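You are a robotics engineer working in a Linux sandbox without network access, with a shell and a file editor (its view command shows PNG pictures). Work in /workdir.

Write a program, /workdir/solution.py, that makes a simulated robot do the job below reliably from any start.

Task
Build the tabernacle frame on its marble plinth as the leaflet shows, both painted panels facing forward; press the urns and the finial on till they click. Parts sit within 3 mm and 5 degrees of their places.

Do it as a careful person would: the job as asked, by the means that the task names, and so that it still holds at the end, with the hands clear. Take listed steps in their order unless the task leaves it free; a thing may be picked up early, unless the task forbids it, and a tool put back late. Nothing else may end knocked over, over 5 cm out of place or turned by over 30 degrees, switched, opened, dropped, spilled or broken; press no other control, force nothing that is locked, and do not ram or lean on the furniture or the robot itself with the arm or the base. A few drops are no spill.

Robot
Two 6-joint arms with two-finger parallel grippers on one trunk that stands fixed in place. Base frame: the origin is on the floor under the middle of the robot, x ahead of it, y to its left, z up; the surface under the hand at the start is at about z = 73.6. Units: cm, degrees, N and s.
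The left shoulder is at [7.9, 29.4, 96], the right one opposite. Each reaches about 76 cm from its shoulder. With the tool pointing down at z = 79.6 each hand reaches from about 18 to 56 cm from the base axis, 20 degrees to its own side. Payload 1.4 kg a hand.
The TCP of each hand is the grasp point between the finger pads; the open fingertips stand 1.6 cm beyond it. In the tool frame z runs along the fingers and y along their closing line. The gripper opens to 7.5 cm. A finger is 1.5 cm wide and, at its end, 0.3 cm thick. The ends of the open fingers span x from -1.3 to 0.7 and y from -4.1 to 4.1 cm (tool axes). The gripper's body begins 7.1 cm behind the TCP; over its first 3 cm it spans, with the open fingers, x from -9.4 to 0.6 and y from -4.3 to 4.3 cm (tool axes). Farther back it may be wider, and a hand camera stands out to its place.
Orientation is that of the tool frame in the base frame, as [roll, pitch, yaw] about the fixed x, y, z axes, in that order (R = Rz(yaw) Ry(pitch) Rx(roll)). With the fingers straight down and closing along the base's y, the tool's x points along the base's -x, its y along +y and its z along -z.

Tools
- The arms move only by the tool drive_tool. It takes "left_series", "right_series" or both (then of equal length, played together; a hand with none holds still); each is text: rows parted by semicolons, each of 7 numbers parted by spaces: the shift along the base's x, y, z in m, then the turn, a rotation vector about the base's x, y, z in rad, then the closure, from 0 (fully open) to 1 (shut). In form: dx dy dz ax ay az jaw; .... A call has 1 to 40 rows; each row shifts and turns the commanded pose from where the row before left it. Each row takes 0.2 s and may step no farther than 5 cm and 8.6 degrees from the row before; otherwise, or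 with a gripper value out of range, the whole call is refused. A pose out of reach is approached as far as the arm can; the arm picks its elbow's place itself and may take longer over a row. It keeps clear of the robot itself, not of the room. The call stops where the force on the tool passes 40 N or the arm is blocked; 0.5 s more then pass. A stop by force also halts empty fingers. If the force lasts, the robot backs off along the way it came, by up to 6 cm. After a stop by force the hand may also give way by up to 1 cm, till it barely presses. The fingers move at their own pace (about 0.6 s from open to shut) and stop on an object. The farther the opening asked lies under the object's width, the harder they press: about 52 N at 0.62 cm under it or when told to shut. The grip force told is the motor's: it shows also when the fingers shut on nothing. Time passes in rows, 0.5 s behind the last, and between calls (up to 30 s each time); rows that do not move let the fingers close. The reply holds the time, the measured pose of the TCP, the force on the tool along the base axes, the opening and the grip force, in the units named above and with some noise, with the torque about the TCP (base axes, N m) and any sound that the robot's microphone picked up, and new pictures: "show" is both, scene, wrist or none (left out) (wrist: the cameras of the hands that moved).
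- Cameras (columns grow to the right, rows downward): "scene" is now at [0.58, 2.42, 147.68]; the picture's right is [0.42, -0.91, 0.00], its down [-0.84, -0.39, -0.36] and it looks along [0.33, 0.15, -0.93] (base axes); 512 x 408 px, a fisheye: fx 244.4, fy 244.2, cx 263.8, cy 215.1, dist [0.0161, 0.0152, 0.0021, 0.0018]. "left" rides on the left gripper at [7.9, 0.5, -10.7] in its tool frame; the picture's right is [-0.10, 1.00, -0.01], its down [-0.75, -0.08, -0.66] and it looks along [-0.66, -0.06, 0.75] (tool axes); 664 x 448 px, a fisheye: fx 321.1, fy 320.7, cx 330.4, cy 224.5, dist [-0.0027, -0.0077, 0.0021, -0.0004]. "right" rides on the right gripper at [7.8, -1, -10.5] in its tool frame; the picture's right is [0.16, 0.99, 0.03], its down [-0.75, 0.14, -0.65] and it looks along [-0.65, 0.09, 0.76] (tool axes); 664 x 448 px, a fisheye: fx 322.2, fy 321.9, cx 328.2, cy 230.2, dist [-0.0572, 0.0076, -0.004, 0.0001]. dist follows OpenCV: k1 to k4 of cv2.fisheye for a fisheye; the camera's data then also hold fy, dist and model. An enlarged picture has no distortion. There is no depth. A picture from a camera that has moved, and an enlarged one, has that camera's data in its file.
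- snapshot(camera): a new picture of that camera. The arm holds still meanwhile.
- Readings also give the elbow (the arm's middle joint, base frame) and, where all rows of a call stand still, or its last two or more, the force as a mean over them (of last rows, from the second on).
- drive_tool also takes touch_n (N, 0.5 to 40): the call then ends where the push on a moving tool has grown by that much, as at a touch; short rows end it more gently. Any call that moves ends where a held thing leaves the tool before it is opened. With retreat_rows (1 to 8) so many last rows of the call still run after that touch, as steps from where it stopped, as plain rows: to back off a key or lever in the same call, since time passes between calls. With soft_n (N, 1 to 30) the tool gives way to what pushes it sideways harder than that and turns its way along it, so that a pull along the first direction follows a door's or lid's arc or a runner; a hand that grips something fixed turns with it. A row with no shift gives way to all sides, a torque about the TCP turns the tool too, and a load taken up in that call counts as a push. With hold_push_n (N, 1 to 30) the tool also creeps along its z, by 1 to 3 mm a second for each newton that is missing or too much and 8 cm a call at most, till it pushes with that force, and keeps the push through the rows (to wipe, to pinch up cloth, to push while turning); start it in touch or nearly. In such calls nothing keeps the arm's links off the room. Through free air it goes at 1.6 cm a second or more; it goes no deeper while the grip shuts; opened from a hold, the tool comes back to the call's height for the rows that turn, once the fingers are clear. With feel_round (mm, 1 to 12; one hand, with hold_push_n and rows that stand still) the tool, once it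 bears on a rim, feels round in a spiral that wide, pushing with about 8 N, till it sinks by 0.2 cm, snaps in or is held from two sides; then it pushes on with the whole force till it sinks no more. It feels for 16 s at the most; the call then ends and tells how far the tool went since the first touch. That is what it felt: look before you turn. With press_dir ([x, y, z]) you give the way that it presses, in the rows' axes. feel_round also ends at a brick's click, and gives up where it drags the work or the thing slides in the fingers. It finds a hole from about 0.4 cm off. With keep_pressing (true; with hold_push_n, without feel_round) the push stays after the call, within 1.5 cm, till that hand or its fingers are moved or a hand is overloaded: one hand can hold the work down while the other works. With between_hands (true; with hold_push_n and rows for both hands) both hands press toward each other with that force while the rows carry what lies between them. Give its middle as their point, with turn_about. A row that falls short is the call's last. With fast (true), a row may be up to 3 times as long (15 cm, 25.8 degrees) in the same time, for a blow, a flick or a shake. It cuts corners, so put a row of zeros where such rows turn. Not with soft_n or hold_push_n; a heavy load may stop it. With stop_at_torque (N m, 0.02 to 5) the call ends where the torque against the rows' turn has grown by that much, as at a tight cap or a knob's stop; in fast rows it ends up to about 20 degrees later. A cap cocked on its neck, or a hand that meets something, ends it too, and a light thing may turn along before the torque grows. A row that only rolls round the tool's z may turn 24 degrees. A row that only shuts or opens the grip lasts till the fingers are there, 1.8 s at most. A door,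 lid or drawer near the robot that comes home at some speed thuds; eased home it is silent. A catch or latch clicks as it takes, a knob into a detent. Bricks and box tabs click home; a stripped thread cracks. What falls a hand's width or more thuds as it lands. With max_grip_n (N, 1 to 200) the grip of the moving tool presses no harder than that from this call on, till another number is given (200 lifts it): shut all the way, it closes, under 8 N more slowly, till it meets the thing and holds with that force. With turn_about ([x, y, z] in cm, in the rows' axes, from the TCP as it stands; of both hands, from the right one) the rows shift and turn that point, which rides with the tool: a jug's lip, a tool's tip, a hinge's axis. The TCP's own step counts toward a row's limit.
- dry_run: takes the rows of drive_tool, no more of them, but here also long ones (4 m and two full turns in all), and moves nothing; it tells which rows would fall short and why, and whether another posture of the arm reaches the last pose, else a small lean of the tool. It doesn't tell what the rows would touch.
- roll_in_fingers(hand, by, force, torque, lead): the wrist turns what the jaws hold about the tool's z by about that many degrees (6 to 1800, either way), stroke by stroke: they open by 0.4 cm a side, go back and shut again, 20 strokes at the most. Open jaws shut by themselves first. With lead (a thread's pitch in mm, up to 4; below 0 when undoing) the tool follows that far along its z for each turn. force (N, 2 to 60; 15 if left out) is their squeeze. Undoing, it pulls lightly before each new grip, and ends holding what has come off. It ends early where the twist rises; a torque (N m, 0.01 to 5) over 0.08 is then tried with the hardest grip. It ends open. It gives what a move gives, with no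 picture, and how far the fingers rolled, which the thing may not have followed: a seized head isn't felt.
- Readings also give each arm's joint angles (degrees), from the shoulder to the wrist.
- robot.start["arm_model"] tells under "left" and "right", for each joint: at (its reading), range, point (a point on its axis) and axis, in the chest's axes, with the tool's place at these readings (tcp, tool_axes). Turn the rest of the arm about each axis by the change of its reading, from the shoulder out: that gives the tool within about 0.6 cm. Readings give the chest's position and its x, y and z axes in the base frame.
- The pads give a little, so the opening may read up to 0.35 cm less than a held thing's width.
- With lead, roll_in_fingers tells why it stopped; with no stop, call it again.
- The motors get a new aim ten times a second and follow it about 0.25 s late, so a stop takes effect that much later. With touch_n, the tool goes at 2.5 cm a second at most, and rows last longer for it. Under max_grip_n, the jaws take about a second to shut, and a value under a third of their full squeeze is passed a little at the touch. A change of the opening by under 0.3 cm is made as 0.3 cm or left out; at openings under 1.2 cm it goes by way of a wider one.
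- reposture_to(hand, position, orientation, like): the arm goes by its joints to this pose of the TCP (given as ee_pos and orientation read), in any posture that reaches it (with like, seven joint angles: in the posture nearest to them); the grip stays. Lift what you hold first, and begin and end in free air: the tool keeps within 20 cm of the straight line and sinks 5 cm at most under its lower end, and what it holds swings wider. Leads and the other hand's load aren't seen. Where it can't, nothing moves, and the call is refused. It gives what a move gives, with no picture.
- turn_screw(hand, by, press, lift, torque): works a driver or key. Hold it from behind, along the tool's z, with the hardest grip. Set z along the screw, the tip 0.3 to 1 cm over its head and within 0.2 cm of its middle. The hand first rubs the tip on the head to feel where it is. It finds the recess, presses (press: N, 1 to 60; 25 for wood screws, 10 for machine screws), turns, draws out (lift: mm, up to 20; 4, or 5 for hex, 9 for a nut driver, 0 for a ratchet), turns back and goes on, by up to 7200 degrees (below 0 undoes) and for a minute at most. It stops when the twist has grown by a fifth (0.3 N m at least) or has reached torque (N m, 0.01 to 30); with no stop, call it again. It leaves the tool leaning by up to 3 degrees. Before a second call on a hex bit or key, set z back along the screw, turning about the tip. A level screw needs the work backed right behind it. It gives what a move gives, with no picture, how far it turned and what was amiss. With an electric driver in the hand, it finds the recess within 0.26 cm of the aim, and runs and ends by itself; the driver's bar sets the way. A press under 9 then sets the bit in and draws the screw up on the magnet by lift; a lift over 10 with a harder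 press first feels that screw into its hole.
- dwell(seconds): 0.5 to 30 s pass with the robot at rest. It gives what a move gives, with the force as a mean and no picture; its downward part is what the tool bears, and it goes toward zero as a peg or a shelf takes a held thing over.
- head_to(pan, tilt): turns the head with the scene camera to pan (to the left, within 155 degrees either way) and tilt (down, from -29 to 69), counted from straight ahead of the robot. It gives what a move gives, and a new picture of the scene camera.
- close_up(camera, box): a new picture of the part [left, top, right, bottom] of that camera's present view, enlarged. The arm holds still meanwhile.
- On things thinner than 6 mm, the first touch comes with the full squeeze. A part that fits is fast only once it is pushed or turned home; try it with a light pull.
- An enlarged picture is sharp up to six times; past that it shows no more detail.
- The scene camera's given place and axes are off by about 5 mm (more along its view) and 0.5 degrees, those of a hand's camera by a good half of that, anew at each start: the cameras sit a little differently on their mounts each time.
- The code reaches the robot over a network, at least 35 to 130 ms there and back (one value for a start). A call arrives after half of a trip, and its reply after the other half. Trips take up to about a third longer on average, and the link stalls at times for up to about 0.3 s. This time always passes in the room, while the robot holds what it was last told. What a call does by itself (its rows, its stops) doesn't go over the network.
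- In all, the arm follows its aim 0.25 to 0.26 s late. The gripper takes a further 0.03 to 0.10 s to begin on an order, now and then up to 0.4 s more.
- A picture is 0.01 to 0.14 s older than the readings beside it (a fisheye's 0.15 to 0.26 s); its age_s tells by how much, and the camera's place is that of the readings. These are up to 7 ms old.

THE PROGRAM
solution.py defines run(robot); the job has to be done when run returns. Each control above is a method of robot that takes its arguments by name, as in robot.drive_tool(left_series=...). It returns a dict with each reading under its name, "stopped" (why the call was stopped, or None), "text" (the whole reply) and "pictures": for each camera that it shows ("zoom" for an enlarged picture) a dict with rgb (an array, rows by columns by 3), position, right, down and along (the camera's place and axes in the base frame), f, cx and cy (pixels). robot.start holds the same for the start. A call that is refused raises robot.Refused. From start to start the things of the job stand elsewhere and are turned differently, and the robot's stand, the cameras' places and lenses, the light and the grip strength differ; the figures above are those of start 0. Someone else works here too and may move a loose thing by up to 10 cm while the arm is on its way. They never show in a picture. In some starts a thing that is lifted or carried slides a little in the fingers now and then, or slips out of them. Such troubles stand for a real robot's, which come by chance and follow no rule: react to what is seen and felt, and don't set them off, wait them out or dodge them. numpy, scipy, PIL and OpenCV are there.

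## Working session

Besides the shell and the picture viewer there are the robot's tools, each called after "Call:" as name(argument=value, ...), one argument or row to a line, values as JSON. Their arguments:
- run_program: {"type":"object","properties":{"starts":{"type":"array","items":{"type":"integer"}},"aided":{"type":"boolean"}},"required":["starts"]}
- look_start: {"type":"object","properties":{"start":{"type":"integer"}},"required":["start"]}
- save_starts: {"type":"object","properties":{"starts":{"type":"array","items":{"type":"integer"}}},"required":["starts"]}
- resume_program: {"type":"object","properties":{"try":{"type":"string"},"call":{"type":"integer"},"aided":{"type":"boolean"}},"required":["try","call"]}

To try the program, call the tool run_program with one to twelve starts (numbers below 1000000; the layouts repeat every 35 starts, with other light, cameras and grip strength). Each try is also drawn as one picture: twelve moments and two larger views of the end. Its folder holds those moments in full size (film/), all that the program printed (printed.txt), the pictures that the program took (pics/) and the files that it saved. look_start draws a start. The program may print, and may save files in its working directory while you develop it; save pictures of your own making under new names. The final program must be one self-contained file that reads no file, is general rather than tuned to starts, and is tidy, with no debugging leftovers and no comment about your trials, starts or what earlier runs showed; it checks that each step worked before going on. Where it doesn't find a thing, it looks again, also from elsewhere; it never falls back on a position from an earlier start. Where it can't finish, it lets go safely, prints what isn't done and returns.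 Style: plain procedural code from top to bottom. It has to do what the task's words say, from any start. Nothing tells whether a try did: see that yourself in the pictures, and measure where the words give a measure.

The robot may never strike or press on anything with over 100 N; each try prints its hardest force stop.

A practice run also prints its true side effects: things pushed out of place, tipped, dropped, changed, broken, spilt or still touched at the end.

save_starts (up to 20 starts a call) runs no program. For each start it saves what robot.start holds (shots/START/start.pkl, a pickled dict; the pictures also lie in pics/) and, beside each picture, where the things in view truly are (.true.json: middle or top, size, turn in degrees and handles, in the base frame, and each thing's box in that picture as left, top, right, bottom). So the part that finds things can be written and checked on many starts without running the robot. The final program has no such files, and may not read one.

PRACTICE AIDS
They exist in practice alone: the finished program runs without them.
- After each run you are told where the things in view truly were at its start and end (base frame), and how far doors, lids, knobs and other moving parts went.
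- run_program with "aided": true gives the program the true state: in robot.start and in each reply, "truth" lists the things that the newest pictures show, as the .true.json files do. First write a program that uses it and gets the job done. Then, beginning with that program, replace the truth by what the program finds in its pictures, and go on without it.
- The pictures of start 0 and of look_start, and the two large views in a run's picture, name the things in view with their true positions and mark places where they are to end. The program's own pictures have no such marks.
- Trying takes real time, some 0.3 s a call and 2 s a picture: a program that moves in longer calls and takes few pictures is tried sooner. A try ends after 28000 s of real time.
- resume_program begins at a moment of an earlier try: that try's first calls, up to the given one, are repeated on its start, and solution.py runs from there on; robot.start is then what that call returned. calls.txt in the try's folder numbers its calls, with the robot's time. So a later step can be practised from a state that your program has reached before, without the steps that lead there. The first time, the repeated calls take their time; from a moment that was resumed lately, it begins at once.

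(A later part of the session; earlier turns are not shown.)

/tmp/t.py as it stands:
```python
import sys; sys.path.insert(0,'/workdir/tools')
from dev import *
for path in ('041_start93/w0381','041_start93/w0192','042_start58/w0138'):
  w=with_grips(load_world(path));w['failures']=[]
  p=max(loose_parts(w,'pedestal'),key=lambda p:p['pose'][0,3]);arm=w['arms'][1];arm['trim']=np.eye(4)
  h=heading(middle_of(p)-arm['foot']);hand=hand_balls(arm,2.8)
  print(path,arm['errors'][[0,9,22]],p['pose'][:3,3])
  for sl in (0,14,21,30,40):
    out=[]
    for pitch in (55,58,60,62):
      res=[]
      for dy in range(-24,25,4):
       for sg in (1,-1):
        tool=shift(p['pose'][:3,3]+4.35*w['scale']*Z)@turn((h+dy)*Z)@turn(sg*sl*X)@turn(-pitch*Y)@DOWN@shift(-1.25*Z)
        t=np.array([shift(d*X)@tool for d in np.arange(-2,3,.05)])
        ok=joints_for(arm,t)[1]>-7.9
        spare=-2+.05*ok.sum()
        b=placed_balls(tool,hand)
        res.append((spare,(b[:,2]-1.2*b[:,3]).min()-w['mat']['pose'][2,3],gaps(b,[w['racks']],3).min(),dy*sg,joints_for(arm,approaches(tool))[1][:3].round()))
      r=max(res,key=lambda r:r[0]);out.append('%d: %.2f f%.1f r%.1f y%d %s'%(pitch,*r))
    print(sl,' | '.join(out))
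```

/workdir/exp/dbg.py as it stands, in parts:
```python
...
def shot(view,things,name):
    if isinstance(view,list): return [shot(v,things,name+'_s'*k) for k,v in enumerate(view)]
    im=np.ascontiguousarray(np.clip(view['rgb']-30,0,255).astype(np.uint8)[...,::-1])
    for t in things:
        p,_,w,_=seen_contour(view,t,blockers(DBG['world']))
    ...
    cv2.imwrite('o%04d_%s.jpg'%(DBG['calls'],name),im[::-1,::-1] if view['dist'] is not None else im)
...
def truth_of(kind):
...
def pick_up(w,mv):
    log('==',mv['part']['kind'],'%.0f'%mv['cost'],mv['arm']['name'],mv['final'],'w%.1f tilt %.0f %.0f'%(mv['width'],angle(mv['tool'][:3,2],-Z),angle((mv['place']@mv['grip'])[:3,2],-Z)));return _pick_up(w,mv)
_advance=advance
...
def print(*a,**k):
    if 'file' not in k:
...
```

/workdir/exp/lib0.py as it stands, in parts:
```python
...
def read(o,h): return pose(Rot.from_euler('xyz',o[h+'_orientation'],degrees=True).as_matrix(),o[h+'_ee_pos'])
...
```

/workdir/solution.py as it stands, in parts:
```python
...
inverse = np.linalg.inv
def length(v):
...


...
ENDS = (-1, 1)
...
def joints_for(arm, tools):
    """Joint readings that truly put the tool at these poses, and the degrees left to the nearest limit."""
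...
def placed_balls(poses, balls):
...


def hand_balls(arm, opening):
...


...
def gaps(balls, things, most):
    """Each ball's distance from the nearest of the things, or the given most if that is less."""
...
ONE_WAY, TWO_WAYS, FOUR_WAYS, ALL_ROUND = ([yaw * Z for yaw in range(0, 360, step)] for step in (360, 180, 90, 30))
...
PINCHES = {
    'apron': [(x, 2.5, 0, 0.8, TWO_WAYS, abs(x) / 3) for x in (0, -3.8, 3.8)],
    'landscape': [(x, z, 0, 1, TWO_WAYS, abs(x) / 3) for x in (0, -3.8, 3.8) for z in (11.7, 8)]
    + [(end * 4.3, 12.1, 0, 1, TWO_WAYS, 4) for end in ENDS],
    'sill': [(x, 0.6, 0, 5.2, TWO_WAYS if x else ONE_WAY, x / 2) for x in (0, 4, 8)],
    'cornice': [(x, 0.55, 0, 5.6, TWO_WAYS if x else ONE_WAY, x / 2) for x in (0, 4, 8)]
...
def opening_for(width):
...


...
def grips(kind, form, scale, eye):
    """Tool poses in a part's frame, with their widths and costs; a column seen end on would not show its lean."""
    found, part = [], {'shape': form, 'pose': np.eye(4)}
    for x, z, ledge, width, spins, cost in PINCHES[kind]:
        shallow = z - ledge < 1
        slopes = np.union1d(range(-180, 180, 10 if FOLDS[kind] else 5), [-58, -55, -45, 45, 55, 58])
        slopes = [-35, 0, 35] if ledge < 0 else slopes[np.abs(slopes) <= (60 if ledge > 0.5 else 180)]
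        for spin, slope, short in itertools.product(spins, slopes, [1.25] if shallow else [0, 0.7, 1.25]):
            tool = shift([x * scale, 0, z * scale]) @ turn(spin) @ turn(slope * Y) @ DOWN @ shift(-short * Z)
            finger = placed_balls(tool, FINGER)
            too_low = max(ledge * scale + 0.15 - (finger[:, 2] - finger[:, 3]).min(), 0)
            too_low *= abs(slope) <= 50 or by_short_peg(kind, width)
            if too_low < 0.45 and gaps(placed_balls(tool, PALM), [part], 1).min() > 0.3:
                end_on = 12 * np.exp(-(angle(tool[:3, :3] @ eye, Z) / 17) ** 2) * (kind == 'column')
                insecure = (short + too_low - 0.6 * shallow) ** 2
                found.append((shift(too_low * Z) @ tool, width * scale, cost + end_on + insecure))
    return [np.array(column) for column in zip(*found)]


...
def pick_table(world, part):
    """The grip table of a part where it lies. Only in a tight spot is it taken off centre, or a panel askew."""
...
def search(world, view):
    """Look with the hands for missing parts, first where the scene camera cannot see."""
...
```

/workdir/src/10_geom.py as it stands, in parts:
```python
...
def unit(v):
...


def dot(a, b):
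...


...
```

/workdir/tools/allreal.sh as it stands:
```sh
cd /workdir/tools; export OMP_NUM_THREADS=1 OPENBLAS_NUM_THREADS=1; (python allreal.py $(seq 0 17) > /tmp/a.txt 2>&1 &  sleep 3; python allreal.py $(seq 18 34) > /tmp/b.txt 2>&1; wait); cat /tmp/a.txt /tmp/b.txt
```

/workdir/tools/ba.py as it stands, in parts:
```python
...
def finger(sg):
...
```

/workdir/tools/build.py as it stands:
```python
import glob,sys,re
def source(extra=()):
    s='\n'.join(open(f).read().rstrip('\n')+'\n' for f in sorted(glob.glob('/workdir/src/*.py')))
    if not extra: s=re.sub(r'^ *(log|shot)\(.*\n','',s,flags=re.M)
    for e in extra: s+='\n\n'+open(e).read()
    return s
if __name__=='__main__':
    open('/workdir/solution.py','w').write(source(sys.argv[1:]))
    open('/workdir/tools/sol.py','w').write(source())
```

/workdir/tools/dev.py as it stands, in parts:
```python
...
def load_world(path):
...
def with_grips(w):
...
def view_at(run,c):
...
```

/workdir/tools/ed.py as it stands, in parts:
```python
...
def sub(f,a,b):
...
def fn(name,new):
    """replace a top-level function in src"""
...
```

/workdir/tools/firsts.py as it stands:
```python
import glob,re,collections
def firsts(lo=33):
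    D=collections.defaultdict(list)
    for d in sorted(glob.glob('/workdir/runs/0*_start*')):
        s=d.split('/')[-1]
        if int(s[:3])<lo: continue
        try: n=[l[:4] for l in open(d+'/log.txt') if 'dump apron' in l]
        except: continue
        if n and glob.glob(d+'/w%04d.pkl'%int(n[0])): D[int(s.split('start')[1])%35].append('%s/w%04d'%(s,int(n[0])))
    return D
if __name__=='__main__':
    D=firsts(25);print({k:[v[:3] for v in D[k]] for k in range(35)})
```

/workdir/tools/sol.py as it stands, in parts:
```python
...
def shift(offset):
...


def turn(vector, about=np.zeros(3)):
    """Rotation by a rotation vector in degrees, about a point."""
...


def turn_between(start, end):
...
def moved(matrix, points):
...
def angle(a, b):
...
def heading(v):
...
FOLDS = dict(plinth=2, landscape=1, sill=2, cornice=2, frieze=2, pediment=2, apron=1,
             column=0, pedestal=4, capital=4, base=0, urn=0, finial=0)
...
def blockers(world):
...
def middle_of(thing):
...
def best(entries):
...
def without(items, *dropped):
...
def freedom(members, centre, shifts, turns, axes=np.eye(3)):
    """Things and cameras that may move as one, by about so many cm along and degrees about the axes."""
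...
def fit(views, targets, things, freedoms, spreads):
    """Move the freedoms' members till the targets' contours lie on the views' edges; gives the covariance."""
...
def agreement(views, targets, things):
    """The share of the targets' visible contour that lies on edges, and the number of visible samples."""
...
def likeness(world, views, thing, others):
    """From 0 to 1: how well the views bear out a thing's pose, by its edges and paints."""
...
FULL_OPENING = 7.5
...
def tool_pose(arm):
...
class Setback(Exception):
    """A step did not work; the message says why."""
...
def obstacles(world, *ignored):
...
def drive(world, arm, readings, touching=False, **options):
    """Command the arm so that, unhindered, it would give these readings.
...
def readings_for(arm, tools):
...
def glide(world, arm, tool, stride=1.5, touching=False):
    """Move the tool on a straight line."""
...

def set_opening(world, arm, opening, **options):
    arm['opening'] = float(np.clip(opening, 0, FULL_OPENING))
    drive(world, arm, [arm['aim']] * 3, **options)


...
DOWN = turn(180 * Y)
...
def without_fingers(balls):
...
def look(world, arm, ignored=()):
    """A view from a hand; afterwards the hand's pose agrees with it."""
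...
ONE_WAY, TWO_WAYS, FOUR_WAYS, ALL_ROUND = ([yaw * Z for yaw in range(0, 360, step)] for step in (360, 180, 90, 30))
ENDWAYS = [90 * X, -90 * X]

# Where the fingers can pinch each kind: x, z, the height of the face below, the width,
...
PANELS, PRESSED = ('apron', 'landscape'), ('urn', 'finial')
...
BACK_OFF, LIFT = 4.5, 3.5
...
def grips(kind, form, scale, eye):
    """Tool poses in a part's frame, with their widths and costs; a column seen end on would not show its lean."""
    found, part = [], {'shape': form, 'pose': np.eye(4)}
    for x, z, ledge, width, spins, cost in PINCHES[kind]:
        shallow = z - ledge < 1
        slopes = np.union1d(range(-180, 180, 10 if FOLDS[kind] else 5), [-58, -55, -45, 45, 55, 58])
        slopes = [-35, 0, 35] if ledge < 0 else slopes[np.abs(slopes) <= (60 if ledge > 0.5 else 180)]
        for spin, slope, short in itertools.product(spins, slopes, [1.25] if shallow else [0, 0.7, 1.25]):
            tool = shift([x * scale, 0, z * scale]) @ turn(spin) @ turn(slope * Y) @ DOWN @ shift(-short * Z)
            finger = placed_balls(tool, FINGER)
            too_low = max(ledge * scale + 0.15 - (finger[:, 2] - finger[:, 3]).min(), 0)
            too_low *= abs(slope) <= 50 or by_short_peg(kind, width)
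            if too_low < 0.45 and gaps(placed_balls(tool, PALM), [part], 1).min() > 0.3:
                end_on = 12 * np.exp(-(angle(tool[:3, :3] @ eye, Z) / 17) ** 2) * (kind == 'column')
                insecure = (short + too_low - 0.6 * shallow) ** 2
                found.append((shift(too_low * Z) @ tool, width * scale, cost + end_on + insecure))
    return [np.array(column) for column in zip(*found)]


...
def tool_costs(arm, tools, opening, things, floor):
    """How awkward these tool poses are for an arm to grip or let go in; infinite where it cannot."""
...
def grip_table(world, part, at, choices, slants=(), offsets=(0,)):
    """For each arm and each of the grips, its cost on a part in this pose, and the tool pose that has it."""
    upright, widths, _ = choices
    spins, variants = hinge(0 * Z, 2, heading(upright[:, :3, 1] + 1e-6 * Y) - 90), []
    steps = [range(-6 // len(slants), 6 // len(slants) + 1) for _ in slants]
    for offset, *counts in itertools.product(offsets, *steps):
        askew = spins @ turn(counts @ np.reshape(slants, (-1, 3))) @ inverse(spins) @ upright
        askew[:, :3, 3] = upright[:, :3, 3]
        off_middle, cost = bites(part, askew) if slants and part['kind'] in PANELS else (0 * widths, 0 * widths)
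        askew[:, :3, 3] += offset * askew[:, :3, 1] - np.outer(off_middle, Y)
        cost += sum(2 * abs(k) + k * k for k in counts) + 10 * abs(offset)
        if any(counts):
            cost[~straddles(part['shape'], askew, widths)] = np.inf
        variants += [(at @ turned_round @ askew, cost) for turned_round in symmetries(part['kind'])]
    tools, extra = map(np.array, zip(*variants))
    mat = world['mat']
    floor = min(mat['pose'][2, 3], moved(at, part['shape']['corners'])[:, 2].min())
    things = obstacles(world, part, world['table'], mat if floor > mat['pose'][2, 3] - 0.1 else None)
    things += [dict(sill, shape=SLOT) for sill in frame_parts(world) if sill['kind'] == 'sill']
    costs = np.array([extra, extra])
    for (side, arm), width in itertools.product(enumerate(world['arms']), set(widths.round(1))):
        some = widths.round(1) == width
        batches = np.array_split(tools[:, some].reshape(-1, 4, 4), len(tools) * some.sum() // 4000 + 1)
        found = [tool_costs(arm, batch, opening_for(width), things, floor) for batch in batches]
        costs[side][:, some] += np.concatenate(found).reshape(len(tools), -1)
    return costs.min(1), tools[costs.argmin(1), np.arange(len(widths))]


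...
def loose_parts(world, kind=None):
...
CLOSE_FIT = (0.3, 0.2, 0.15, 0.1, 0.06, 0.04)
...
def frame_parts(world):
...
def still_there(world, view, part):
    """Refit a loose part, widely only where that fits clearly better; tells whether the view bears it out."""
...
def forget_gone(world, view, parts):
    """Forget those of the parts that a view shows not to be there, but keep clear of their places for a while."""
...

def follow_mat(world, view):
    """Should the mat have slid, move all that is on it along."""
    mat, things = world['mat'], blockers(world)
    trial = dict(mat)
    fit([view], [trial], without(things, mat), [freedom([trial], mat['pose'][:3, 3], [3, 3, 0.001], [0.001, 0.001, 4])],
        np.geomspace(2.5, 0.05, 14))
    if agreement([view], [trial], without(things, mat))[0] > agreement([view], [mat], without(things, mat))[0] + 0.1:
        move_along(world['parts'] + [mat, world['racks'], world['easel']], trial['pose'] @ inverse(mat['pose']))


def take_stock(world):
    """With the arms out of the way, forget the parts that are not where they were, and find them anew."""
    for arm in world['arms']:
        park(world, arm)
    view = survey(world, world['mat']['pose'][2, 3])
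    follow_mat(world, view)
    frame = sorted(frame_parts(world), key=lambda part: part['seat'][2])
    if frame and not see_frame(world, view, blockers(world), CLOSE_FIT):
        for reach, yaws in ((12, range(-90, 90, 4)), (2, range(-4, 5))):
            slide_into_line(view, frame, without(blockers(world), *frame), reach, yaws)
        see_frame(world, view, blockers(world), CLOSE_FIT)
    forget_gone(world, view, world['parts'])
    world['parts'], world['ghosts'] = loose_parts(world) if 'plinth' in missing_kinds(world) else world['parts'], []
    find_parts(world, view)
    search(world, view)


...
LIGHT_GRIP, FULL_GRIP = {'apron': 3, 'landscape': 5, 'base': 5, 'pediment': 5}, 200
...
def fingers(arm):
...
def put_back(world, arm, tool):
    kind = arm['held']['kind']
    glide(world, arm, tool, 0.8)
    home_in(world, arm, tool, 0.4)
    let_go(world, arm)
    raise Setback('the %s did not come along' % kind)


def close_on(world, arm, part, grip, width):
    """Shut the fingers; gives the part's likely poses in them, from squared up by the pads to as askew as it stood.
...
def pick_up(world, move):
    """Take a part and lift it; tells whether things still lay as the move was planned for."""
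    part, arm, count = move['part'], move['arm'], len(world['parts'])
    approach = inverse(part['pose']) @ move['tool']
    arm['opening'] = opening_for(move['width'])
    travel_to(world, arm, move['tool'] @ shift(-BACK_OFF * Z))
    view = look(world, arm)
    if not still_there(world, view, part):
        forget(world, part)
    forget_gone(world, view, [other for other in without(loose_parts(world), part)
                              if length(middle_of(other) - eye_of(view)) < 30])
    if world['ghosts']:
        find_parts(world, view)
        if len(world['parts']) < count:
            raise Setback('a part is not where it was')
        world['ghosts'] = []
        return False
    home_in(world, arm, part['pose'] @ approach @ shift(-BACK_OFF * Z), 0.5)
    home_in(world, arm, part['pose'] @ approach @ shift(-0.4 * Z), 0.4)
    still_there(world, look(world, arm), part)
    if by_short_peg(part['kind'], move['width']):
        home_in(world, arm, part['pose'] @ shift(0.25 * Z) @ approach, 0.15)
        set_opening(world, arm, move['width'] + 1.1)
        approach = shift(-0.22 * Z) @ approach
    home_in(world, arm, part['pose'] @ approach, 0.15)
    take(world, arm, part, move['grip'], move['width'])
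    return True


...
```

```bash
cd /workdir/tools; sed -i 's/w0537/w0536/' t.py; python t.py; bash allreal.sh | tee /tmp/base_plan.txt
```

```text
[ 72.18 -20.38  75.18] -50.13148094822029 8.286162550443846 66.85379294689197
57.1 1.6 w1.9 tilt 44 y-axis vs part -42, incl 8 mid in tool [ 0.09 -0.47  1.2 ] gap 0.12 [ 9. 77. 38. 19. 94. 16.] 7.9
inf 0.0 w1.9 tilt 93 y-axis vs part -42, incl -3 mid in tool [0.   0.35 0.06] gap -0.27 [ 14.  83.  75. -73. 111.  -5.] 14.6
inf 1.6 w1.9 tilt 93 y-axis vs part -42, incl -3 mid in tool [ 0.   -0.49  0.99] gap 0.10 [ 15.  82.  77. -75. 112.  -5.] 13.2
inf 0.5 w1.9 tilt 93 y-axis vs part -42, incl -3 mid in tool [ 0.   -0.12  0.58] gap 0.22 [ 14.  82.  76. -74. 112.  -5.] 13.8
inf 0.5 w1.9 tilt 88 y-axis vs part -42, incl -3 mid in tool [ 0.01 -0.12  0.58] gap 0.21 [ 14.  79.  78. -67. 112.  -3.] 21.1
inf 1.6 w1.9 tilt 88 y-axis vs part -42, incl -3 mid in tool [ 0.02 -0.49  0.99] gap 0.10 [ 15.  78.  79. -67. 112.  -3.] 20.5
inf 0.0 w1.9 tilt 83 y-axis vs part -42, incl -3 mid in tool [-0.01  0.35  0.06] gap -0.28 [ 13.  76.  77. -58. 111.  -1.] 29.7
inf 0.0 w1.9 tilt 88 y-axis vs part -42, incl -3 mid in tool [-0.01  0.35  0.06] gap -0.28 [ 14.  79.  76. -66. 111.  -3.] 21.8
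 0 055: 22s
 1 055: base:rp/11/54 33s
 2 055: 16s
 3 071: apron:l/9/31+ 22s
 4 055: urn:r/7/25 21s
 5 055: pedim:l/14/21 23s
 6 071: apron:l/9/27+ pedim:l/14/21 17s
 7 055: 17s
 8 055: urn:r25 19s
 9 050: apron:l/9/23 20s
10 071: base:rp/5/48 46s
11 048: 28s
12 060: base:rp32 urn:r/14/26 34s
13 071: base:(land)r9+(colu)r7+rp40 29s
14 050: 46s
15 049: apron:l/14/50+ finia:PICK!! 20s
16 048: apron:(capi)l8+ 19s
17 050: apron:(fini)r19+ pedes:rp/13/26 finia:l/7/25 22s
18 048: apron:(fini)l10+ 22s
19 048: 18s
20 049: apron:l/14/56+ corni:lp26 20s
21 071: base:rp/6/40 34s
22 050: urn:r/14/22 24s
23 071: apron:l/14/59+ pedes:(land)r24+rp/22/44 38s
24 053: 25s
25 071: apron:(fini)l9+ 21s
26 060: base:(land)r8+ urn:r27 38s
27 049: apron:(land)l31+ 26s
28 048: 29s
29 053: finia:r28 23s
30 053: pedim:l/14/21 14s
31 049: base:(land)r/3/20+ 32s
32 060: finia:l/14/27 23s
33 060: friez:lp29 30s
34 053: 23s
```

```bash
cd /workdir/tools; cat > t.py <<'EOF'
from dev import *
w=with_grips(load_world('049_start155/w0536'))
p=loose_parts(w,'finial')[0];arm=w['arms'][1];m=middle_of(p);h=heading(m-arm['foot'])
R=turn(h*Z);print('racks rel',[ (moved(w['racks']['pose'],b.mean(0))-m)@R[:3,:3] for b in w['racks']['shape']['boxes'][4:8]])
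print('cam',moved(arm['mount'],-1.0*Z))
floor=w['mat']['pose'][2,3];things=obstacles(w,p,w['table'],w['mat'])
for short,x in ((1.25,0),(0.7,0),(1.25,.4),(0.7,.5)):
  print('short',short,'x',x)
  for swing in (-12,-6,0,6,12):
    line='sw %3d'%swing
    for roll in range(-48,49,8):
        P=np.arange(25,62,1.)
        T=np.array([shift(m)@R@turn(-q*Y)@turn(swing*X)@DOWN@turn(roll*Z)@shift([-x,0,-short]) for q in P])
        c=tool_costs(arm,T,4.3,things,floor);k=c.argmin()
        line+='  %3d:'%roll+('%2.0f/%2.0f/%2.0f'%(P[k],c[k],abs(90-angle(T[k,:3,1],p['pose'][:3,2]))) if np.isfinite(c[k]) else '   -    ')
    print(line)
EOF
python t.py
```

```text
racks rel [array([-9.61,  3.33, -0.2 ]), array([-7.87,  3.06, -0.2 ]), array([-10.73,  -3.81,  -0.2 ]), array([-8.98, -4.08, -0.2 ])]
cam [  9.33  -0.73 -11.67]
short 1.25 x 0
sw -12  -48:   -      -40:   -      -32:   -      -24:   -      -16:   -       -8:   -        0:   -        8:45/ 5/44   16:44/ 8/38   24:   -       32:   -       40:   -       48:   -    
sw  -6  -48:   -      -40:   -      -32:   -      -24:   -      -16:   -       -8:   -        0:45/ 5/54    8:45/ 3/48   16:43/10/42   24:   -       32:   -       40:   -       48:   -    
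sw   0  -48:   -      -40:   -      -32:   -      -24:   -      -16:   -       -8:45/ 4/64    0:45/ 5/58    8:45/ 5/52   16:   -       24:   -       32:   -       40:   -       48:   -    
sw   6  -48:   -      -40:   -      -32:   -      -24:   -      -16:43/10/74   -8:46/ 2/68    0:45/ 5/61    8:   -       16:   -       24:   -       32:   -       40:   -       48:   -    
sw  12  -48:   -      -40:   -      -32:   -      -24:   -      -16:45/ 3/78   -8:45/ 4/71    0:   -        8:   -       16:   -       24:   -       32:   -       40:   -       48:   -    
short 0.7 x 0
sw -12  -48:   -      -40:   -      -32:   -      -24:   -      -16:   -       -8:   -        0:   -        8:   -       16:   -       24:   -       32:   -       40:   -       48:   -    
sw  -6  -48:   -      -40:   -      -32:   -      -24:   -      -16:   -       -8:   -        0:   -        8:   -       16:   -       24:   -       32:   -       40:   -       48:   -    
sw   0  -48:   -      -40:   -      -32:   -      -24:   -      -16:   -       -8:   -        0:   -        8:   -       16:   -       24:   -       32:   -       40:   -       48:   -    
sw   6  -48:   -      -40:   -      -32:   -      -24:   -      -16:   -       -8:   -        0:   -        8:   -       16:   -       24:   -       32:   -       40:   -       48:   -    
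sw  12  -48:   -      -40:   -      -32:   -      -24:   -      -16:   -       -8:   -        0:   -        8:   -       16:   -       24:   -       32:   -       40:   -       48:   -    
short 1.25 x 0.4
sw -12  -48:   -      -40:   -      -32:   -      -24:   -      -16:   -       -8:48/ 7/54    0:47/ 4/50    8:46/ 4/44   16:46/ 6/38   24:45/ 6/32   32:43/ 7/25   40:   -       48:   -    
sw  -6  -48:   -      -40:   -      -32:   -      -24:   -      -16:   -       -8:46/ 5/59    0:46/ 5/54    8:46/ 3/48   16:46/ 3/42   24:45/ 4/35   32:   -       40:   -       48:   -    
sw   0  -48:   -      -40:   -      -32:   -      -24:   -      -16:47/ 3/68   -8:46/ 4/64    0:46/ 5/58    8:46/ 5/52   16:46/ 3/45   24:   -       32:   -       40:   -       48:   -    
sw   6  -48:   -      -40:   -      -32:   -      -24:46/ 3/76  -16:47/ 3/73   -8:47/ 2/68    0:46/ 4/62    8:46/ 6/54   16:   -       24:   -       32:   -       40:   -       48:   -    
sw  12  -48:   -      -40:   -      -32:43/ 6/81  -24:46/ 3/82  -16:47/ 3/78   -8:46/ 3/71    0:46/ 5/64    8:   -       16:   -       24:   -       32:   -       40:   -       48:   -    
short 0.7 x 0.5
sw -12  -48:   -      -40:   -      -32:   -      -24:   -      -16:   -       -8:   -        0:   -        8:   -       16:   -       24:   -       32:   -       40:   -       48:   -    
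sw  -6  -48:   -      -40:   -      -32:   -      -24:   -      -16:   -       -8:   -        0:46/ 8/54    8:46/ 5/48   16:   -       24:   -       32:   -       40:   -       48:   -    
sw   0  -48:   -      -40:   -      -32:   -      -24:   -      -16:   -       -8:47/ 5/64    0:46/ 6/58    8:46/ 6/52   16:   -       24:   -       32:   -       40:   -       48:   -    
sw   6  -48:   -      -40:   -      -32:   -      -24:   -      -16:   -       -8:46/ 4/68    0:46/ 7/62    8:   -       16:   -       24:   -       32:   -       40:   -       48:   -    
sw  12  -48:   -      -40:   -      -32:   -      -24:   -      -16:   -       -8:   -        0:   -        8:   -       16:   -       24:   -       32:   -       40:   -       48:   -    
```

```bash
cd /workdir; md5sum solution.py; diff -rq src src_bak072; python - <<'EOF'
import glob,re
tot={}
for f in sorted(glob.glob('/workdir/runs/0[3-7]*/log.txt')):
    L=open(f).read().split('\n')
    for i,l in enumerate(L):
        m=re.search(r'== (finial|urn) (\d+) (\w+) (\w+) w([\d.]+) tilt (\d+)',l)
        if not m: continue
        res='?'
        for k in L[i+1:i+60]:
            if '>>' in k: res=k.split('>>')[1][:60];break
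            if '  held' in k: res='ok';break
        end=float(m[5])>2.6
        tot.setdefault((m[1],end),[]).append(res=='ok')
        if end or res!='ok': print(f[14:-8],l.split()[0],m[0],res)
print({k:(sum(v),len(v)) for k,v in tot.items()})
EOF
cd tools; cat > t.py <<'EOF'
from dev import *
import inspect
src=inspect.getsource(sol.grips).replace('[-35, 0, 35]','[0, *np.outer(ENDS, range(36, 49, 3)).flat]')
exec(src,sol.__dict__)
PINCHES['finial'].append((0,0.6,0,1.85,ONE_WAY,8))
from firsts import firsts
for path in ('049_start155/w0536',*sorted(glob.glob('/workdir/runs/046_start85/w*.pkl'))[-1:],*sorted(glob.glob('/workdir/runs/046_start120/w*.pkl'))[-1:]):
    w=load_world(path.replace('/workdir/runs/','').replace('.pkl',''));w['grips']={'finial':sol.grips('finial',w['shapes']['finial'],w['scale'],np.array([7.9,0,-10.6]))}
    p=loose_parts(w,'finial')[0];arm=w['arms'][1]
    print(path,middle_of(p),heading(p['pose'][:3,2]),length((middle_of(p)-arm['foot'])[:2]))
    G=w['grips']['finial'];t0=time.time();c,t=pick_table(w,p);print(len(G[0]),time.time()-t0)
    for k in np.argsort(c[1]+G[2])[:6]:
        if np.isinf(c[1,k]): break
        T=t[1,k];loc=inverse(p['pose'])@T
        b=placed_balls(T,hand_balls(arm,opening_for(G[1][k])))
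        print('%.1f %.1f w%.2f'%(c[1,k],G[2][k],G[1][k]),'tilt %.0f'%angle(T[:3,2],-Z),'y-axis vs part %.0f, incl %.0f'%(90-angle(loc[:3,1],Z),90-angle(T[:3,1],Z)),'mid in tool',moved(inverse(T),middle_of(p)).round(2),'gap %.2f'%gaps(b,[p],3).min(),joints_for(arm,T)[0].round(),joints_for(arm,T)[1].round(1))
EOF
python t.py
```

```text
466a952555fcb2ef46f48f94116b66f1  solution.py
032_start15 555 == finial 37 right False w2.8 tilt 45 ok
032_start17 44 == finial 19 right False w2.9 tilt 30 ok
033_start20 743 == finial 30 right False w2.8 tilt 45 ok
033_start28 634 == urn 28 right False w3.3 tilt 16 ok
034_start71 586 == finial 30 right False w2.9 tilt 45 ok
035_start52 42 == finial 18 right False w2.9 tilt 30 ok
041_start90 648 == finial 30 right False w2.8 tilt 45 ok
043_start125 595 == finial 30 right False w2.8 tilt 45 ok
046_start55 629 == finial 30 right False w2.8 tilt 45 ok
048_start133 661 == urn 28 right False w3.3 tilt 16 ok
049_start155 537 == finial 77 right False w1.9 tilt 44  Setback: the right arm was stopped in row 3 (right hand): t
049_start160 579 == finial 29 right False w2.8 tilt 40 ok
050_start141 537 == finial 29 right False w2.9 tilt 35 ok
050_start157 44 == finial 19 right False w3.0 tilt 30 ok
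056_start137 149 == finial 18 right False w2.8 tilt 30 ok
060_start150 625 == finial 20 right False w2.0 tilt 16  Setback: a part is not where it was
{('finial', False): (123, 125), ('urn', False): (216, 216), ('finial', True): (12, 12), ('urn', True): (2, 2)}
049_start155/w0536 [ 72.18 -20.38  75.18] -50.13148094822029 66.85379294689197
337 0.5790550708770752
10.7 9.6 w2.83 tilt 46 y-axis vs part -76, incl -4 mid in tool [0.02 0.21 1.23] gap 0.39 [  6.  74.  44.  14.  78. -18.] 15.6
27.4 9.6 w2.83 tilt 44 y-axis vs part -69, incl -4 mid in tool [0.04 0.3  1.21] gap 0.25 [  7.  77.  37.  19.  84. -12.] 6.5
57.1 1.6 w1.90 tilt 44 y-axis vs part -42, incl 8 mid in tool [ 0.09 -0.47  1.2 ] gap 0.12 [ 9. 77. 38. 19. 94. 16.] 7.9
/workdir/runs/046_start85/w0624.pkl [ 72.44 -19.68  75.24] -50.20283453773341 67.24290602954903
337 0.1306014060974121
5.5 9.6 w2.83 tilt 49 y-axis vs part -83, incl -4 mid in tool [0.   0.11 1.25] gap 0.57 [  5.  74.  47.  10.  71. -23.] 18.0
7.1 9.6 w2.83 tilt 48 y-axis vs part -90, incl -4 mid in tool [-0.   -0.    1.25] gap 0.76 [  4.  77.  39.  17.  66. -29.] 7.9
11.0 9.6 w2.83 tilt 46 y-axis vs part -76, incl -4 mid in tool [0.02 0.21 1.23] gap 0.39 [  6.  75.  44.  14.  78. -18.] 14.0
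40.8 1.6 w1.90 tilt 48 y-axis vs part -35, incl 10 mid in tool [ 0.05 -0.46  1.21] gap 0.14 [ 10.  73.  49.   9. 100.  22.] 20.7
34.5 9.6 w2.83 tilt 44 y-axis vs part -62, incl -4 mid in tool [0.07 0.39 1.19] gap 0.13 [ 8. 77. 38. 18. 90. -6.] 6.8
/workdir/runs/046_start120/w0652.pkl [ 73.33 -20.27  75.68] -49.88325628904661 68.04201085204596
337 0.5179812908172607
11.4 9.6 w2.82 tilt 46 y-axis vs part -76, incl -4 mid in tool [0.02 0.21 1.23] gap 0.39 [  6.  75.  44.  14.  78. -18.] 13.9
34.0 9.6 w2.82 tilt 44 y-axis vs part -62, incl -4 mid in tool [0.07 0.39 1.19] gap 0.13 [ 8. 77. 39. 18. 89. -6.] 7.2
61.7 1.6 w1.90 tilt 44 y-axis vs part -42, incl 8 mid in tool [ 0.09 -0.07  1.2 ] gap 0.11 [ 8. 77. 39. 18. 93. 15.] 7.4
```

```bash
cd /workdir; python - <<'EOF'
import glob,re
n=0
for f in sorted(sum((glob.glob('/workdir/runs/0%d*/log.txt'%r) for r in (33,34,35,41,43,46,47,48,49,50,53,60)),[]),key=lambda f:int(f.split('start')[1][:-8])%35):
    L=open(f).read().split('\n');kind=None;out=[];n+=1
    for i,l in enumerate(L):
        m=re.search(r'== (\w+) (\d+) (\w+) (\w+) w([\d.]+)',l)
        if m: kind=m[1]+'/'+m[5];c0=int(l.split()[0]);held=0
        if '  held' in l and '!' not in l: held+=1
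        if '>>' in l and 'left the tool' in l: out.append('%s@%s h%d'%(kind,l.split()[0],held))
    if out: print(int(f.split('start')[1][:-8])%35,f[14:-8],*out[:4],'| open' ,L[-2].count("('"))
print(n)
EOF
cat src/50_find.py | sed -n '95,229p'; cat src/40_fit.py | sed -n '1,98p' | grep -n -A12 -E "^def (freedom|resting_freedom|agreement)"
```

```text
1 034_start71 cornice/5.5@501 h1 | open 0
1 050_start141 landscape/1.0@202 h1 | open 0
3 035_start38 apron/0.8@101 h0 | open 17
3 049_start143 pediment/0.8@574 h0 | open 0
9 035_start79 cornice/5.2@502 h0 | open 0
14 035_start84 sill/5.0@150 h1 | open 0
15 041_start85 apron/0.8@60 h0 apron/0.8@269 h0 | open 17
15 043_start120 apron/0.8@57 h0 sill/4.9@256 h0 | open 9
15 043_start85 apron/0.8@54 h0 apron/0.8@56 h0 apron/0.8@130 h0 | open 17
15 049_start155 apron/0.8@61 h0 finial/1.9@545 h0 | open 0
19 048_start124 frieze/3.5@484 h1 | open 0
20 033_start20 apron/0.7@65 h0 | open 0
23 043_start93 apron/0.8@91 h0 apron/0.8@119 h0 apron/0.8@188 h1 | open 17
31 041_start101 sill/5.1@198 h1 sill/5.1@279 h0 | open 0
93
    return int(form['skin'][0, 6])


def fringe(view, points, ways_out):
    """Points just outside an outline."""
    apart = 0.15 + 3 * length(points - eye_of(view)) / view['focal'][0]
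    return (points + apart[:, None] * ways_out)[length(ways_out) > 0.5]


def likeness(world, views, thing, others):
    """From 0 to 1: how well the views bear out a thing's pose, by its edges and paints."""
    things, inside, around = others + [thing], [], []
    for view in views:
        maps = paint_maps(world, view)
        points, paints = seen_skin(view, thing, things)
        inside.append(painted(maps, project(view, points), paints))
        points, _, _, ways_out = seen_contour(view, thing, things)
        beside = on_level(view, project(view, fringe(view, points, ways_out)), world['mat']['pose'][2, 3] + 0.05)
        around.append(sample(maps[main_paint(thing['shape'])], project(view, beside[visible(view, beside, things)])))
    inside, around = np.concatenate(inside), np.concatenate(around)
    matched, shown = agreement(views, [thing], things)
    filled, spilt = (inside.sum() + 0.5) / (len(inside) + 1), around.sum() / (len(around) + 5)
    return matched * shown / (shown + 3) * np.sqrt(filled) * (1 - spilt)


def blobs(world, view):
    """Patches of paint that the known things leave unexplained, and maps that count for and against each paint."""
    maps, step, known = paint_maps(world, view), 3, world['parts'] + world['fixtures']
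    some = np.max([m[1::step, 1::step] for m in maps], 0) > 0.5
    pixels = np.argwhere(some)[:, ::-1] * step + 1
    points = on_level(view, pixels, world['mat']['pose'][2, 3] - MAT_THICKNESS)
    explained = np.zeros(some.shape, np.uint8)
    explained[some] = ~in_frame(view, pixels) | hidden(eye_of(view), points, known, view['balls'])
    explained = cv2.dilate(explained, np.ones((3, 3)))
    some[some] = beyond_mat(world, points).max(1) < 10
    some = ndimage.binary_fill_holes(ndimage.binary_opening(some & (explained == 0), np.ones((2, 2))))
    labels, count = ndimage.label(some)
    cells = np.argwhere(some)
    patches = [cells[labels[some] == k + 1, ::-1] * step - 0.5 for k in range(count)]
    weight = 1 - cv2.resize(explained.astype(np.float32), view['size'])
    return patches, [(2 * m - 1) * weight for m in maps]


def on_edge(world, place):
    return -0.6 < beyond_mat(world, place).max() < 1.8


def stances(world, kind, rests, place):
    """For each way of resting at a place, the orientations through a full turn."""
    form, mat = world['shapes'][kind], world['mat']['pose']
    side = beyond_mat(world, place).argmax()
    outward = mat[:3, side] * np.sign((place - mat[:3, 3]) @ mat[:3, side])
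    for rest, tilt in itertools.product(rests, (0, 15, 30) if on_edge(world, place) else (0,)):
        folds = FOLDS[kind] if abs(turn(rest)[2, 2]) > 0.99 else 1
        radius = length(moved(turn(rest), form['corners'] - form['middle'])[:, :2]).max()
        yaws = np.linspace(0, 360 / folds, int(8 * radius / folds) + 2, endpoint=False) if folds else [0]
        yield [(turn(tilt * np.cross(Z, outward)) @ turn(yaw * Z) @ turn(rest))[:3, :3] for yaw in yaws]


def resting_freedom(world, thing, doubt=1):
    middle, shifts, turns = middle_of(thing), [0.7, 0.7, 0.003], [0.01, 0.01, 12]
    if moved(thing['pose'], thing['shape']['corners'])[:, 2].min() > world['mat']['pose'][2, 3] + 0.8:
        shifts, turns = [0.4, 0.4, 0.2], [3, 3, 8]
    elif on_edge(world, middle):
        shifts, turns = [0.7, 0.7, 0.1], [5, 5, 12]
    return freedom([thing], middle, doubt * np.array(shifts), doubt * np.array(turns))


def proposals(world, view, kind, rests, patch, votes):
    """The few poses in which a kind of part would best cover a patch."""
    form, level, centre = world['shapes'][kind], world['mat']['pose'][2, 3], patch.mean(0)
    shifts = (patch - centre)[np.random.default_rng(0).permutation(len(patch))[:700], None]
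    open_view, found = dict(view, balls=np.zeros((0, 4))), []
    for turns in stances(world, kind, rests, on_level(view, centre, level + 0.8)):
        ring = []
        for axes in turns:
            height = level - ((form['corners'] - form['middle']) @ axes[2]).min()
            thing = {'shape': form, 'pose': pose(axes, on_level(view, centre, height) - axes @ form['middle'])}
            points, paints = seen_skin(open_view, thing, [])
            rims, _, _, ways_out = contour(thing, eye_of(view))
            beside = fringe(view, rims, ways_out)
            beside = beside[~hidden(eye_of(view), 2 * beside - eye_of(view), [thing], open_view['balls'])]
            some = np.random.default_rng(0).permutation(len(points))[:60]
            inside = painted(votes, project(view, points[some]) + shifts, paints[some])
            around = sample(votes[main_paint(form)], project(view, beside[::len(beside) // 40 + 1]) + shifts)
            scores = inside.sum(1) / max(len(some), 10) - 0.6 * around.mean(1)
            ring.append((scores.max(), axes, centre + shifts[scores.argmax(), 0], height))
        found += [entry for k, entry in enumerate(ring)
                  if entry[0] >= max(ring[k - 1][0], ring[(k + 1) % len(ring)][0], 0.45)]
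    for _, axes, pixel, height in sorted(found, key=lambda entry: -entry[0])[:2 + len(rests) + len(found) // 4]:
        thing = {'kind': kind, 'shape': form}
        for _ in range(2):
            thing['pose'] = settled(world, form, axes, on_level(view, pixel, height))
            height = middle_of(thing)[2]
        yield thing


def best_match(world, views, kinds, known, patch, votes, any_rest):
    """The part, of these kinds, that explains a patch of the first view best."""
    view, matches = views[0], [{'score': 0}]
    far = length(on_level(view, patch.mean(0), world['mat']['pose'][2, 3]) - eye_of(view))
    for kind in kinds:
        form = world['shapes'][kind]
        area = (sample(votes[main_paint(form)], patch) > 0).sum() * (3 * far / view['focal'][0]) ** 2
        if area > 0.2 * form['size'].max() * min(form['size'][:2]):
            yaws = np.linspace(-1, 1, 7) * min(90 / form['size'].max(), 24)
            for thing in proposals(world, view, kind, RESTS[kind][:None if any_rest else 1], patch, votes):
                for reach in (6, 0.9) if main_paint(form) == MARBLE else (0.9,):
                    slide_into_line(view, [thing], known, reach, yaws)
                free = resting_freedom(world, thing)
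                fit(views, [thing], known + [thing], [free], (0.1, 0.3, 0.25, 0.15, 0.07, 0.04))
                matches.append(dict(thing, score=likeness(world, views, thing, known)))
    return max(matches, key=lambda match: match['score'])


def missing_kinds(world):
    return [kind for kind, count in COUNT.items() if sum(part['kind'] == kind for part in world['parts']) < count]


def find_parts(world, view):
    """Add to the world what the view shows of the missing parts, the surest and likeliest first."""
    any_rest = False
    while missing_kinds(world):
        count, (patches, votes) = len(world['parts']), blobs(world, view)
        matches = [best_match(world, [view], missing_kinds(world), blockers(world), patch, votes, any_rest)
                   for patch in patches]
        matches = sorted((m for m in matches if m['score'] > GOOD_MATCH), key=lambda match: -match['score'])
        for match in matches:
            apart = gaps(table(middle_of(match), 0), world['parts'], 1)[0] > 0
            if apart and match['score'] > matches[0]['score'] - 0.2 and match['kind'] in missing_kinds(world):
                world['parts'].append(match)
        if len(world['parts']) == count:
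            if any_rest:
                return
            any_rest = True
17:def freedom(members, centre, shifts, turns, axes=np.eye(3)):
18-    """Things and cameras that may move as one, by about so many cm along and degrees about the axes."""
19-    basis = np.zeros((6, 6))
20-    basis[:3, :3], basis[3:, 3:] = axes * shifts, axes * np.radians(turns)
21-    return {'members': members, 'centre': np.array(centre), 'basis': basis}
22-
23-
24-def edge_matches(view, thing, things, spread):
25-    """For each contour point: how its edge moves with it in pixels per cm, the miss in pixels, and a weight."""
26-    points, tangents, weights, _ = seen_contour(view, thing, things)
27-    if len(points) < 5:
28-        return None
29-    pixels, normals = pixel_normals(view, points, tangents)
--
66:def agreement(views, targets, things):
67-    """The share of the targets' visible contour that lies on edges, and the number of visible samples."""
68-    found = [edge_matches(view, thing, things, 0.04) for view in views for thing in targets]
69-    shown = sum(f['shown'] for f in found if f)
70-    return sum(f['matched'] for f in found if f) / max(shown, 1), shown
71-
72-
73-def swing_into_line(view, targets, things, degrees):
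74-    """Turn a view's camera by up to so many degrees, till the contours roughly cover the edges."""
75-    found = group_contour(view, targets, things)
76-    camera, start, tried = view['camera'], view['camera']['pose'], []
77-    for roll in 1.5 * np.arange(-(degrees // 1.5), degrees // 1.5 + 1):
78-        camera['pose'] = start @ turn(roll * Z)
```

```bash
cd /workdir/tools; cat > second.py <<'EOF'
# second.py RUN... : how the target looks in the last look before a grip
from dev import *
import re
n=0
for f in sorted(sum((glob.glob('/workdir/runs/%s*/log.txt'%r) for r in sys.argv[1:]),[])):
    L=open(f).read().split('\n');run=f[14:-8]
    for i,l in enumerate(L):
        m=re.search(r'== (\w+) ',l)
        if not m: continue
        looks=[];res='?'
        for k in L[i+1:i+60]:
            if '>>' in k or 'dump' in k: res=k[12:60];break
            if '  held' in k and '!' not in k: res='ok';break
            if '  look' in k: looks.append(int(k.split()[0]))
        if len(looks)<2: continue
        w,arm,v=view_at(run,looks[1]);n+=1
        p=min(loose_parts(w,m[1]),key=lambda p:length(middle_of(p)-tool_pose(arm)[:3,3]));p0=dict(p)
        a,s=agreement([v],[p],blockers(w));ok=still_there(w,v,p);d=length(middle_of(p)-middle_of(p0));t=length(turn_between(p0['pose'],p['pose']))
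        if not ok or d>.4 or res!='ok' or (t>6 and (FOLDS[p['kind']] or p['pose'][2,2]<.9)): print(run,looks[1],m[1],'a%.2f s%d'%(a,s),ok,'d%.2f t%.0f'%(d,t),res,flush=True)
print(n)
EOF
export OMP_NUM_THREADS=1 OPENBLAS_NUM_THREADS=1; (timeout 560 python second.py 049 050 > /tmp/a.txt 2>&1 & sleep 3; timeout 560 python second.py 053 060 > /tmp/b.txt 2>&1; wait); cat /tmp/a.txt /tmp/b.txt
```

```text
049_start143 570 pediment a0.97 s237 True d0.02 t0 > Setback: the left arm was stopped in row 5 (le
049_start155 45 apron a0.98 s114 True d0.00 t0 > Setback: the left arm was stopped in row 4 (le
049_start155 541 finial a1.00 s72 True d0.03 t1 > Setback: the right arm was stopped in row 3 (r
049_start163 203 pedestal a0.94 s145 True d0.04 t0 > Setback: the right arm cannot reach that far
049_start163 217 pedestal a0.96 s145 True d0.01 t0 > Setback: the right arm cannot reach that far
049_start167 60 landscape a1.00 s34 True d0.03 t0 > Setback: the left arm cannot reach that far
289
053_start165 618 finial a0.45 s34 True d0.44 t0 ok
053_start172 489 pediment a0.95 s185 True d0.02 t0 > Setback: the fingers missed the pediment
060_start150 251 base a0.78 s58 True d0.03 t0 > Setback: the fingers missed the base
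060_start161 254 base a0.31 s62 False d0.00 t0 > Setback: the fingers missed the base
272
```

```bash
cd /workdir/tools; cat > e.py <<'EOF'
from ed import *
sub('80',"""        slopes = [-35, 0, 35] if ledge < 0 else slopes[np.abs(slopes) <= (60 if ledge > 0.5 else 180)]
""","""        slopes = ENDWAYS_SLOPES if ledge < 0 else slopes[np.abs(slopes) <= (60 if ledge > 0.5 else 180)]
""")
sub('80',"""ENDWAYS = [90 * X, -90 * X]
""","""ENDWAYS, ENDWAYS_SLOPES = [90 * X, -90 * X], [0] + [end * slope for end in ENDS for slope in range(35, 48, 3)]
""")
sub('80',"""    steps = [range(-6 // len(slants), 6 // len(slants) + 1) for _ in slants]
""","""    steps = [range(-6 // len(slants), 6 // len(slants) + 1) for _ in slants]
    to_pinch = np.clip(dot(part['shape']['middle'] - upright[:, :3, 3], upright[:, :3, 2]), 0, 1.25)[:, None]
""")
sub('80',"""        askew[:, :3, 3] = upright[:, :3, 3]
""","""        askew[:, :3, 3] = upright[:, :3, 3] + to_pinch * (upright - askew)[:, :3, 2] * (part['kind'] not in PANELS)
""")
fn('set_opening','''
def set_opening(world, arm, opening, rows=3, **options):
    arm['opening'] = float(np.clip(opening, 0, FULL_OPENING))
    drive(world, arm, [arm['aim']] * rows, **options)
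''')
sub('85',"""    still_there(world, look(world, arm), part)
    if by_short_peg""","""    if not still_there(world, look(world, arm), part):
        draw_back(world, arm)
        raise Setback('the %s is no longer between the fingers' % part['kind'])
    if by_short_peg""")
fn('let_go','''
def draw_back(world, arm):
    """Take the open fingers back along their length; a tilted hand rises as it goes."""
    tool = tool_pose(arm)
    way = [tool @ shift(min(1.5 * back, 1.3) * tool[2, 0] * X - back * Z) for back in np.linspace(0, BACK_OFF, 10)]
    last = len(way) - 1 - np.minimum(joints_for(arm, np.array(way[::-1]))[1], -1).argmax()
    drive(world, arm, readings_for(arm, way[:last] + [way[last]] * 3))


def let_go(world, arm):
    """Open a little for the part to settle, then further, and draw back."""
    glide(world, arm, tool_pose(arm))
    arm['held'] = None
    for opening in (arm['width'] + 0.65, opening_for(arm['width'])):
        set_opening(world, arm, opening, max_grip_n=FULL_GRIP)
    draw_back(world, arm)


def see_lean(world, arm, panel):
    """Refit a panel that stands between the open fingers, and give its lean in degrees."""
    view, stood, tried = look(world, arm, [panel]), panel['pose'], []
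    views, things = [dict(view, balls=without_fingers(view['balls']))], blockers(world) + fingers(arm)
    for lean in (0, -2.5, 2.5, -5, 5):
        panel['pose'] = stood @ turn(lean * X)
        fit(views, [panel], things, [freedom([panel], stood[:3, 3], [0.2, 0.2, 0.1], 1.5)], CLOSE_FIT[1:])
        tried.append((likeness(world, views, panel, without(things, panel)), panel['pose']))
    panel['pose'] = best(tried)[1]
    log('   lean', [(round(s, 2), round(90 - angle(at[:3, 1], Z), 1)) for s, at in tried], truth_of('landscape'))
    shot(views, world['parts'], 'lean')
    return abs(90 - angle(panel['pose'][:3, 1], Z))


def stand_free(world, arm):
    """Let go of the tall panel on its edge; it rocks for a while, and may come to rest against a finger."""
    panel, width = arm['held'], arm['width']
    glide(world, arm, tool_pose(arm))
    arm['held'] = None
    for _ in range(4):
        set_opening(world, arm, width + 0.65, 15, max_grip_n=FULL_GRIP)
        set_opening(world, arm, opening_for(width), 6)
        if see_lean(world, arm, panel) < 2.5:
            break
        across = unit(panel['pose'][:3, 1] * [1, 1, 0])
        glide(world, arm, shift((panel['pose'] - tool_pose(arm))[:3, 3] @ across * across) @ tool_pose(arm), 0.3)
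    draw_back(world, arm)
''')
sub('85',"""            break
    let_go(world, arm)


def set_down""","""            break
    if arm['held']['kind'] == 'landscape':
        stand_free(world, arm)
    else:
        let_go(world, arm)


def set_down""")
sub('82',"""def follow_mat(""",'''def pinned(world, part):
    """Whether a part of the frame is held in its place by the sill or the frieze above it."""
    beams = [beam['seat'][2] for beam in frame_parts(world) if beam['kind'] in ('sill', 'frieze')]
    return 'seat' in part and part['seat'][2] < max(beams, default=0)


def follow_mat(''')
sub('82',"""    forget_gone(world, view, world['parts'])
""","""    unchecked = world['parts']
    while unchecked:
        on_top = [part for part in unchecked if not pinned(world, part)]
        forget_gone(world, view, on_top)
        unchecked = without(unchecked, *on_top) if on_top else []
""")
EOF
python e.py; grep -n -A4 "^def without\|^def dot" ../src/10_geom.py; bash allreal.sh > /tmp/new_plan.txt; diff <(sed 's/ [0-9]*s$//' /tmp/base_plan.txt) <(sed 's/ [0-9]*s$//' /tmp/new_plan.txt) | grep '^[<>]'; cat build.py
```

```text
16:def dot(a, b):
17-    return np.einsum('...k,...k->...', a, b)
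18-
19-
20-def pose(axes, position):
<  1 055: base:rp/11/54
>  1 055: base:rp/17/54
<  4 055: urn:r/7/25
>  4 055: urn:r26
<  6 071: apron:l/9/27+ pedim:l/14/21
>  6 071: apron:l/9/27+ pedim:l/14/20
< 10 071: base:rp/5/48
> 10 071: base:rp/5/46
< 13 071: base:(land)r9+(colu)r7+rp40
> 13 071: base:(land)r9+rp/17/54
< 15 049: apron:l/14/50+ finia:PICK!!
> 15 049: apron:l/14/50+ finia:r/14/38+
< 17 050: apron:(fini)r19+ pedes:rp/13/26 finia:l/7/25
> 17 050: apron:(fini)r19+ pedes:rp/13/26
< 23 071: apron:l/14/59+ pedes:(land)r24+rp/22/44
> 23 071: apron:l/14/59+ pedes:(land)r24+rp/22/42
< 26 060: base:(land)r8+ urn:r27
> 26 060: base:rp/28/86+ urn:r27
< 30 053: pedim:l/14/21
> 30 053: base:rp/6/38 pedim:l/14/21
< 32 060: finia:l/14/27
> 32 060: pedim:l/14/22 finia:l/14/25
import glob,sys,re
def source(extra=()):
    s='\n'.join(open(f).read().rstrip('\n')+'\n' for f in sorted(glob.glob('/workdir/src/*.py')))
    if not extra: s=re.sub(r'^ *(log|shot)\(.*\n','',s,flags=re.M)
    for e in extra: s+='\n\n'+open(e).read()
    return s
if __name__=='__main__':
    open('/workdir/solution.py','w').write(source(sys.argv[1:]))
    open('/workdir/tools/sol.py','w').write(source())
```

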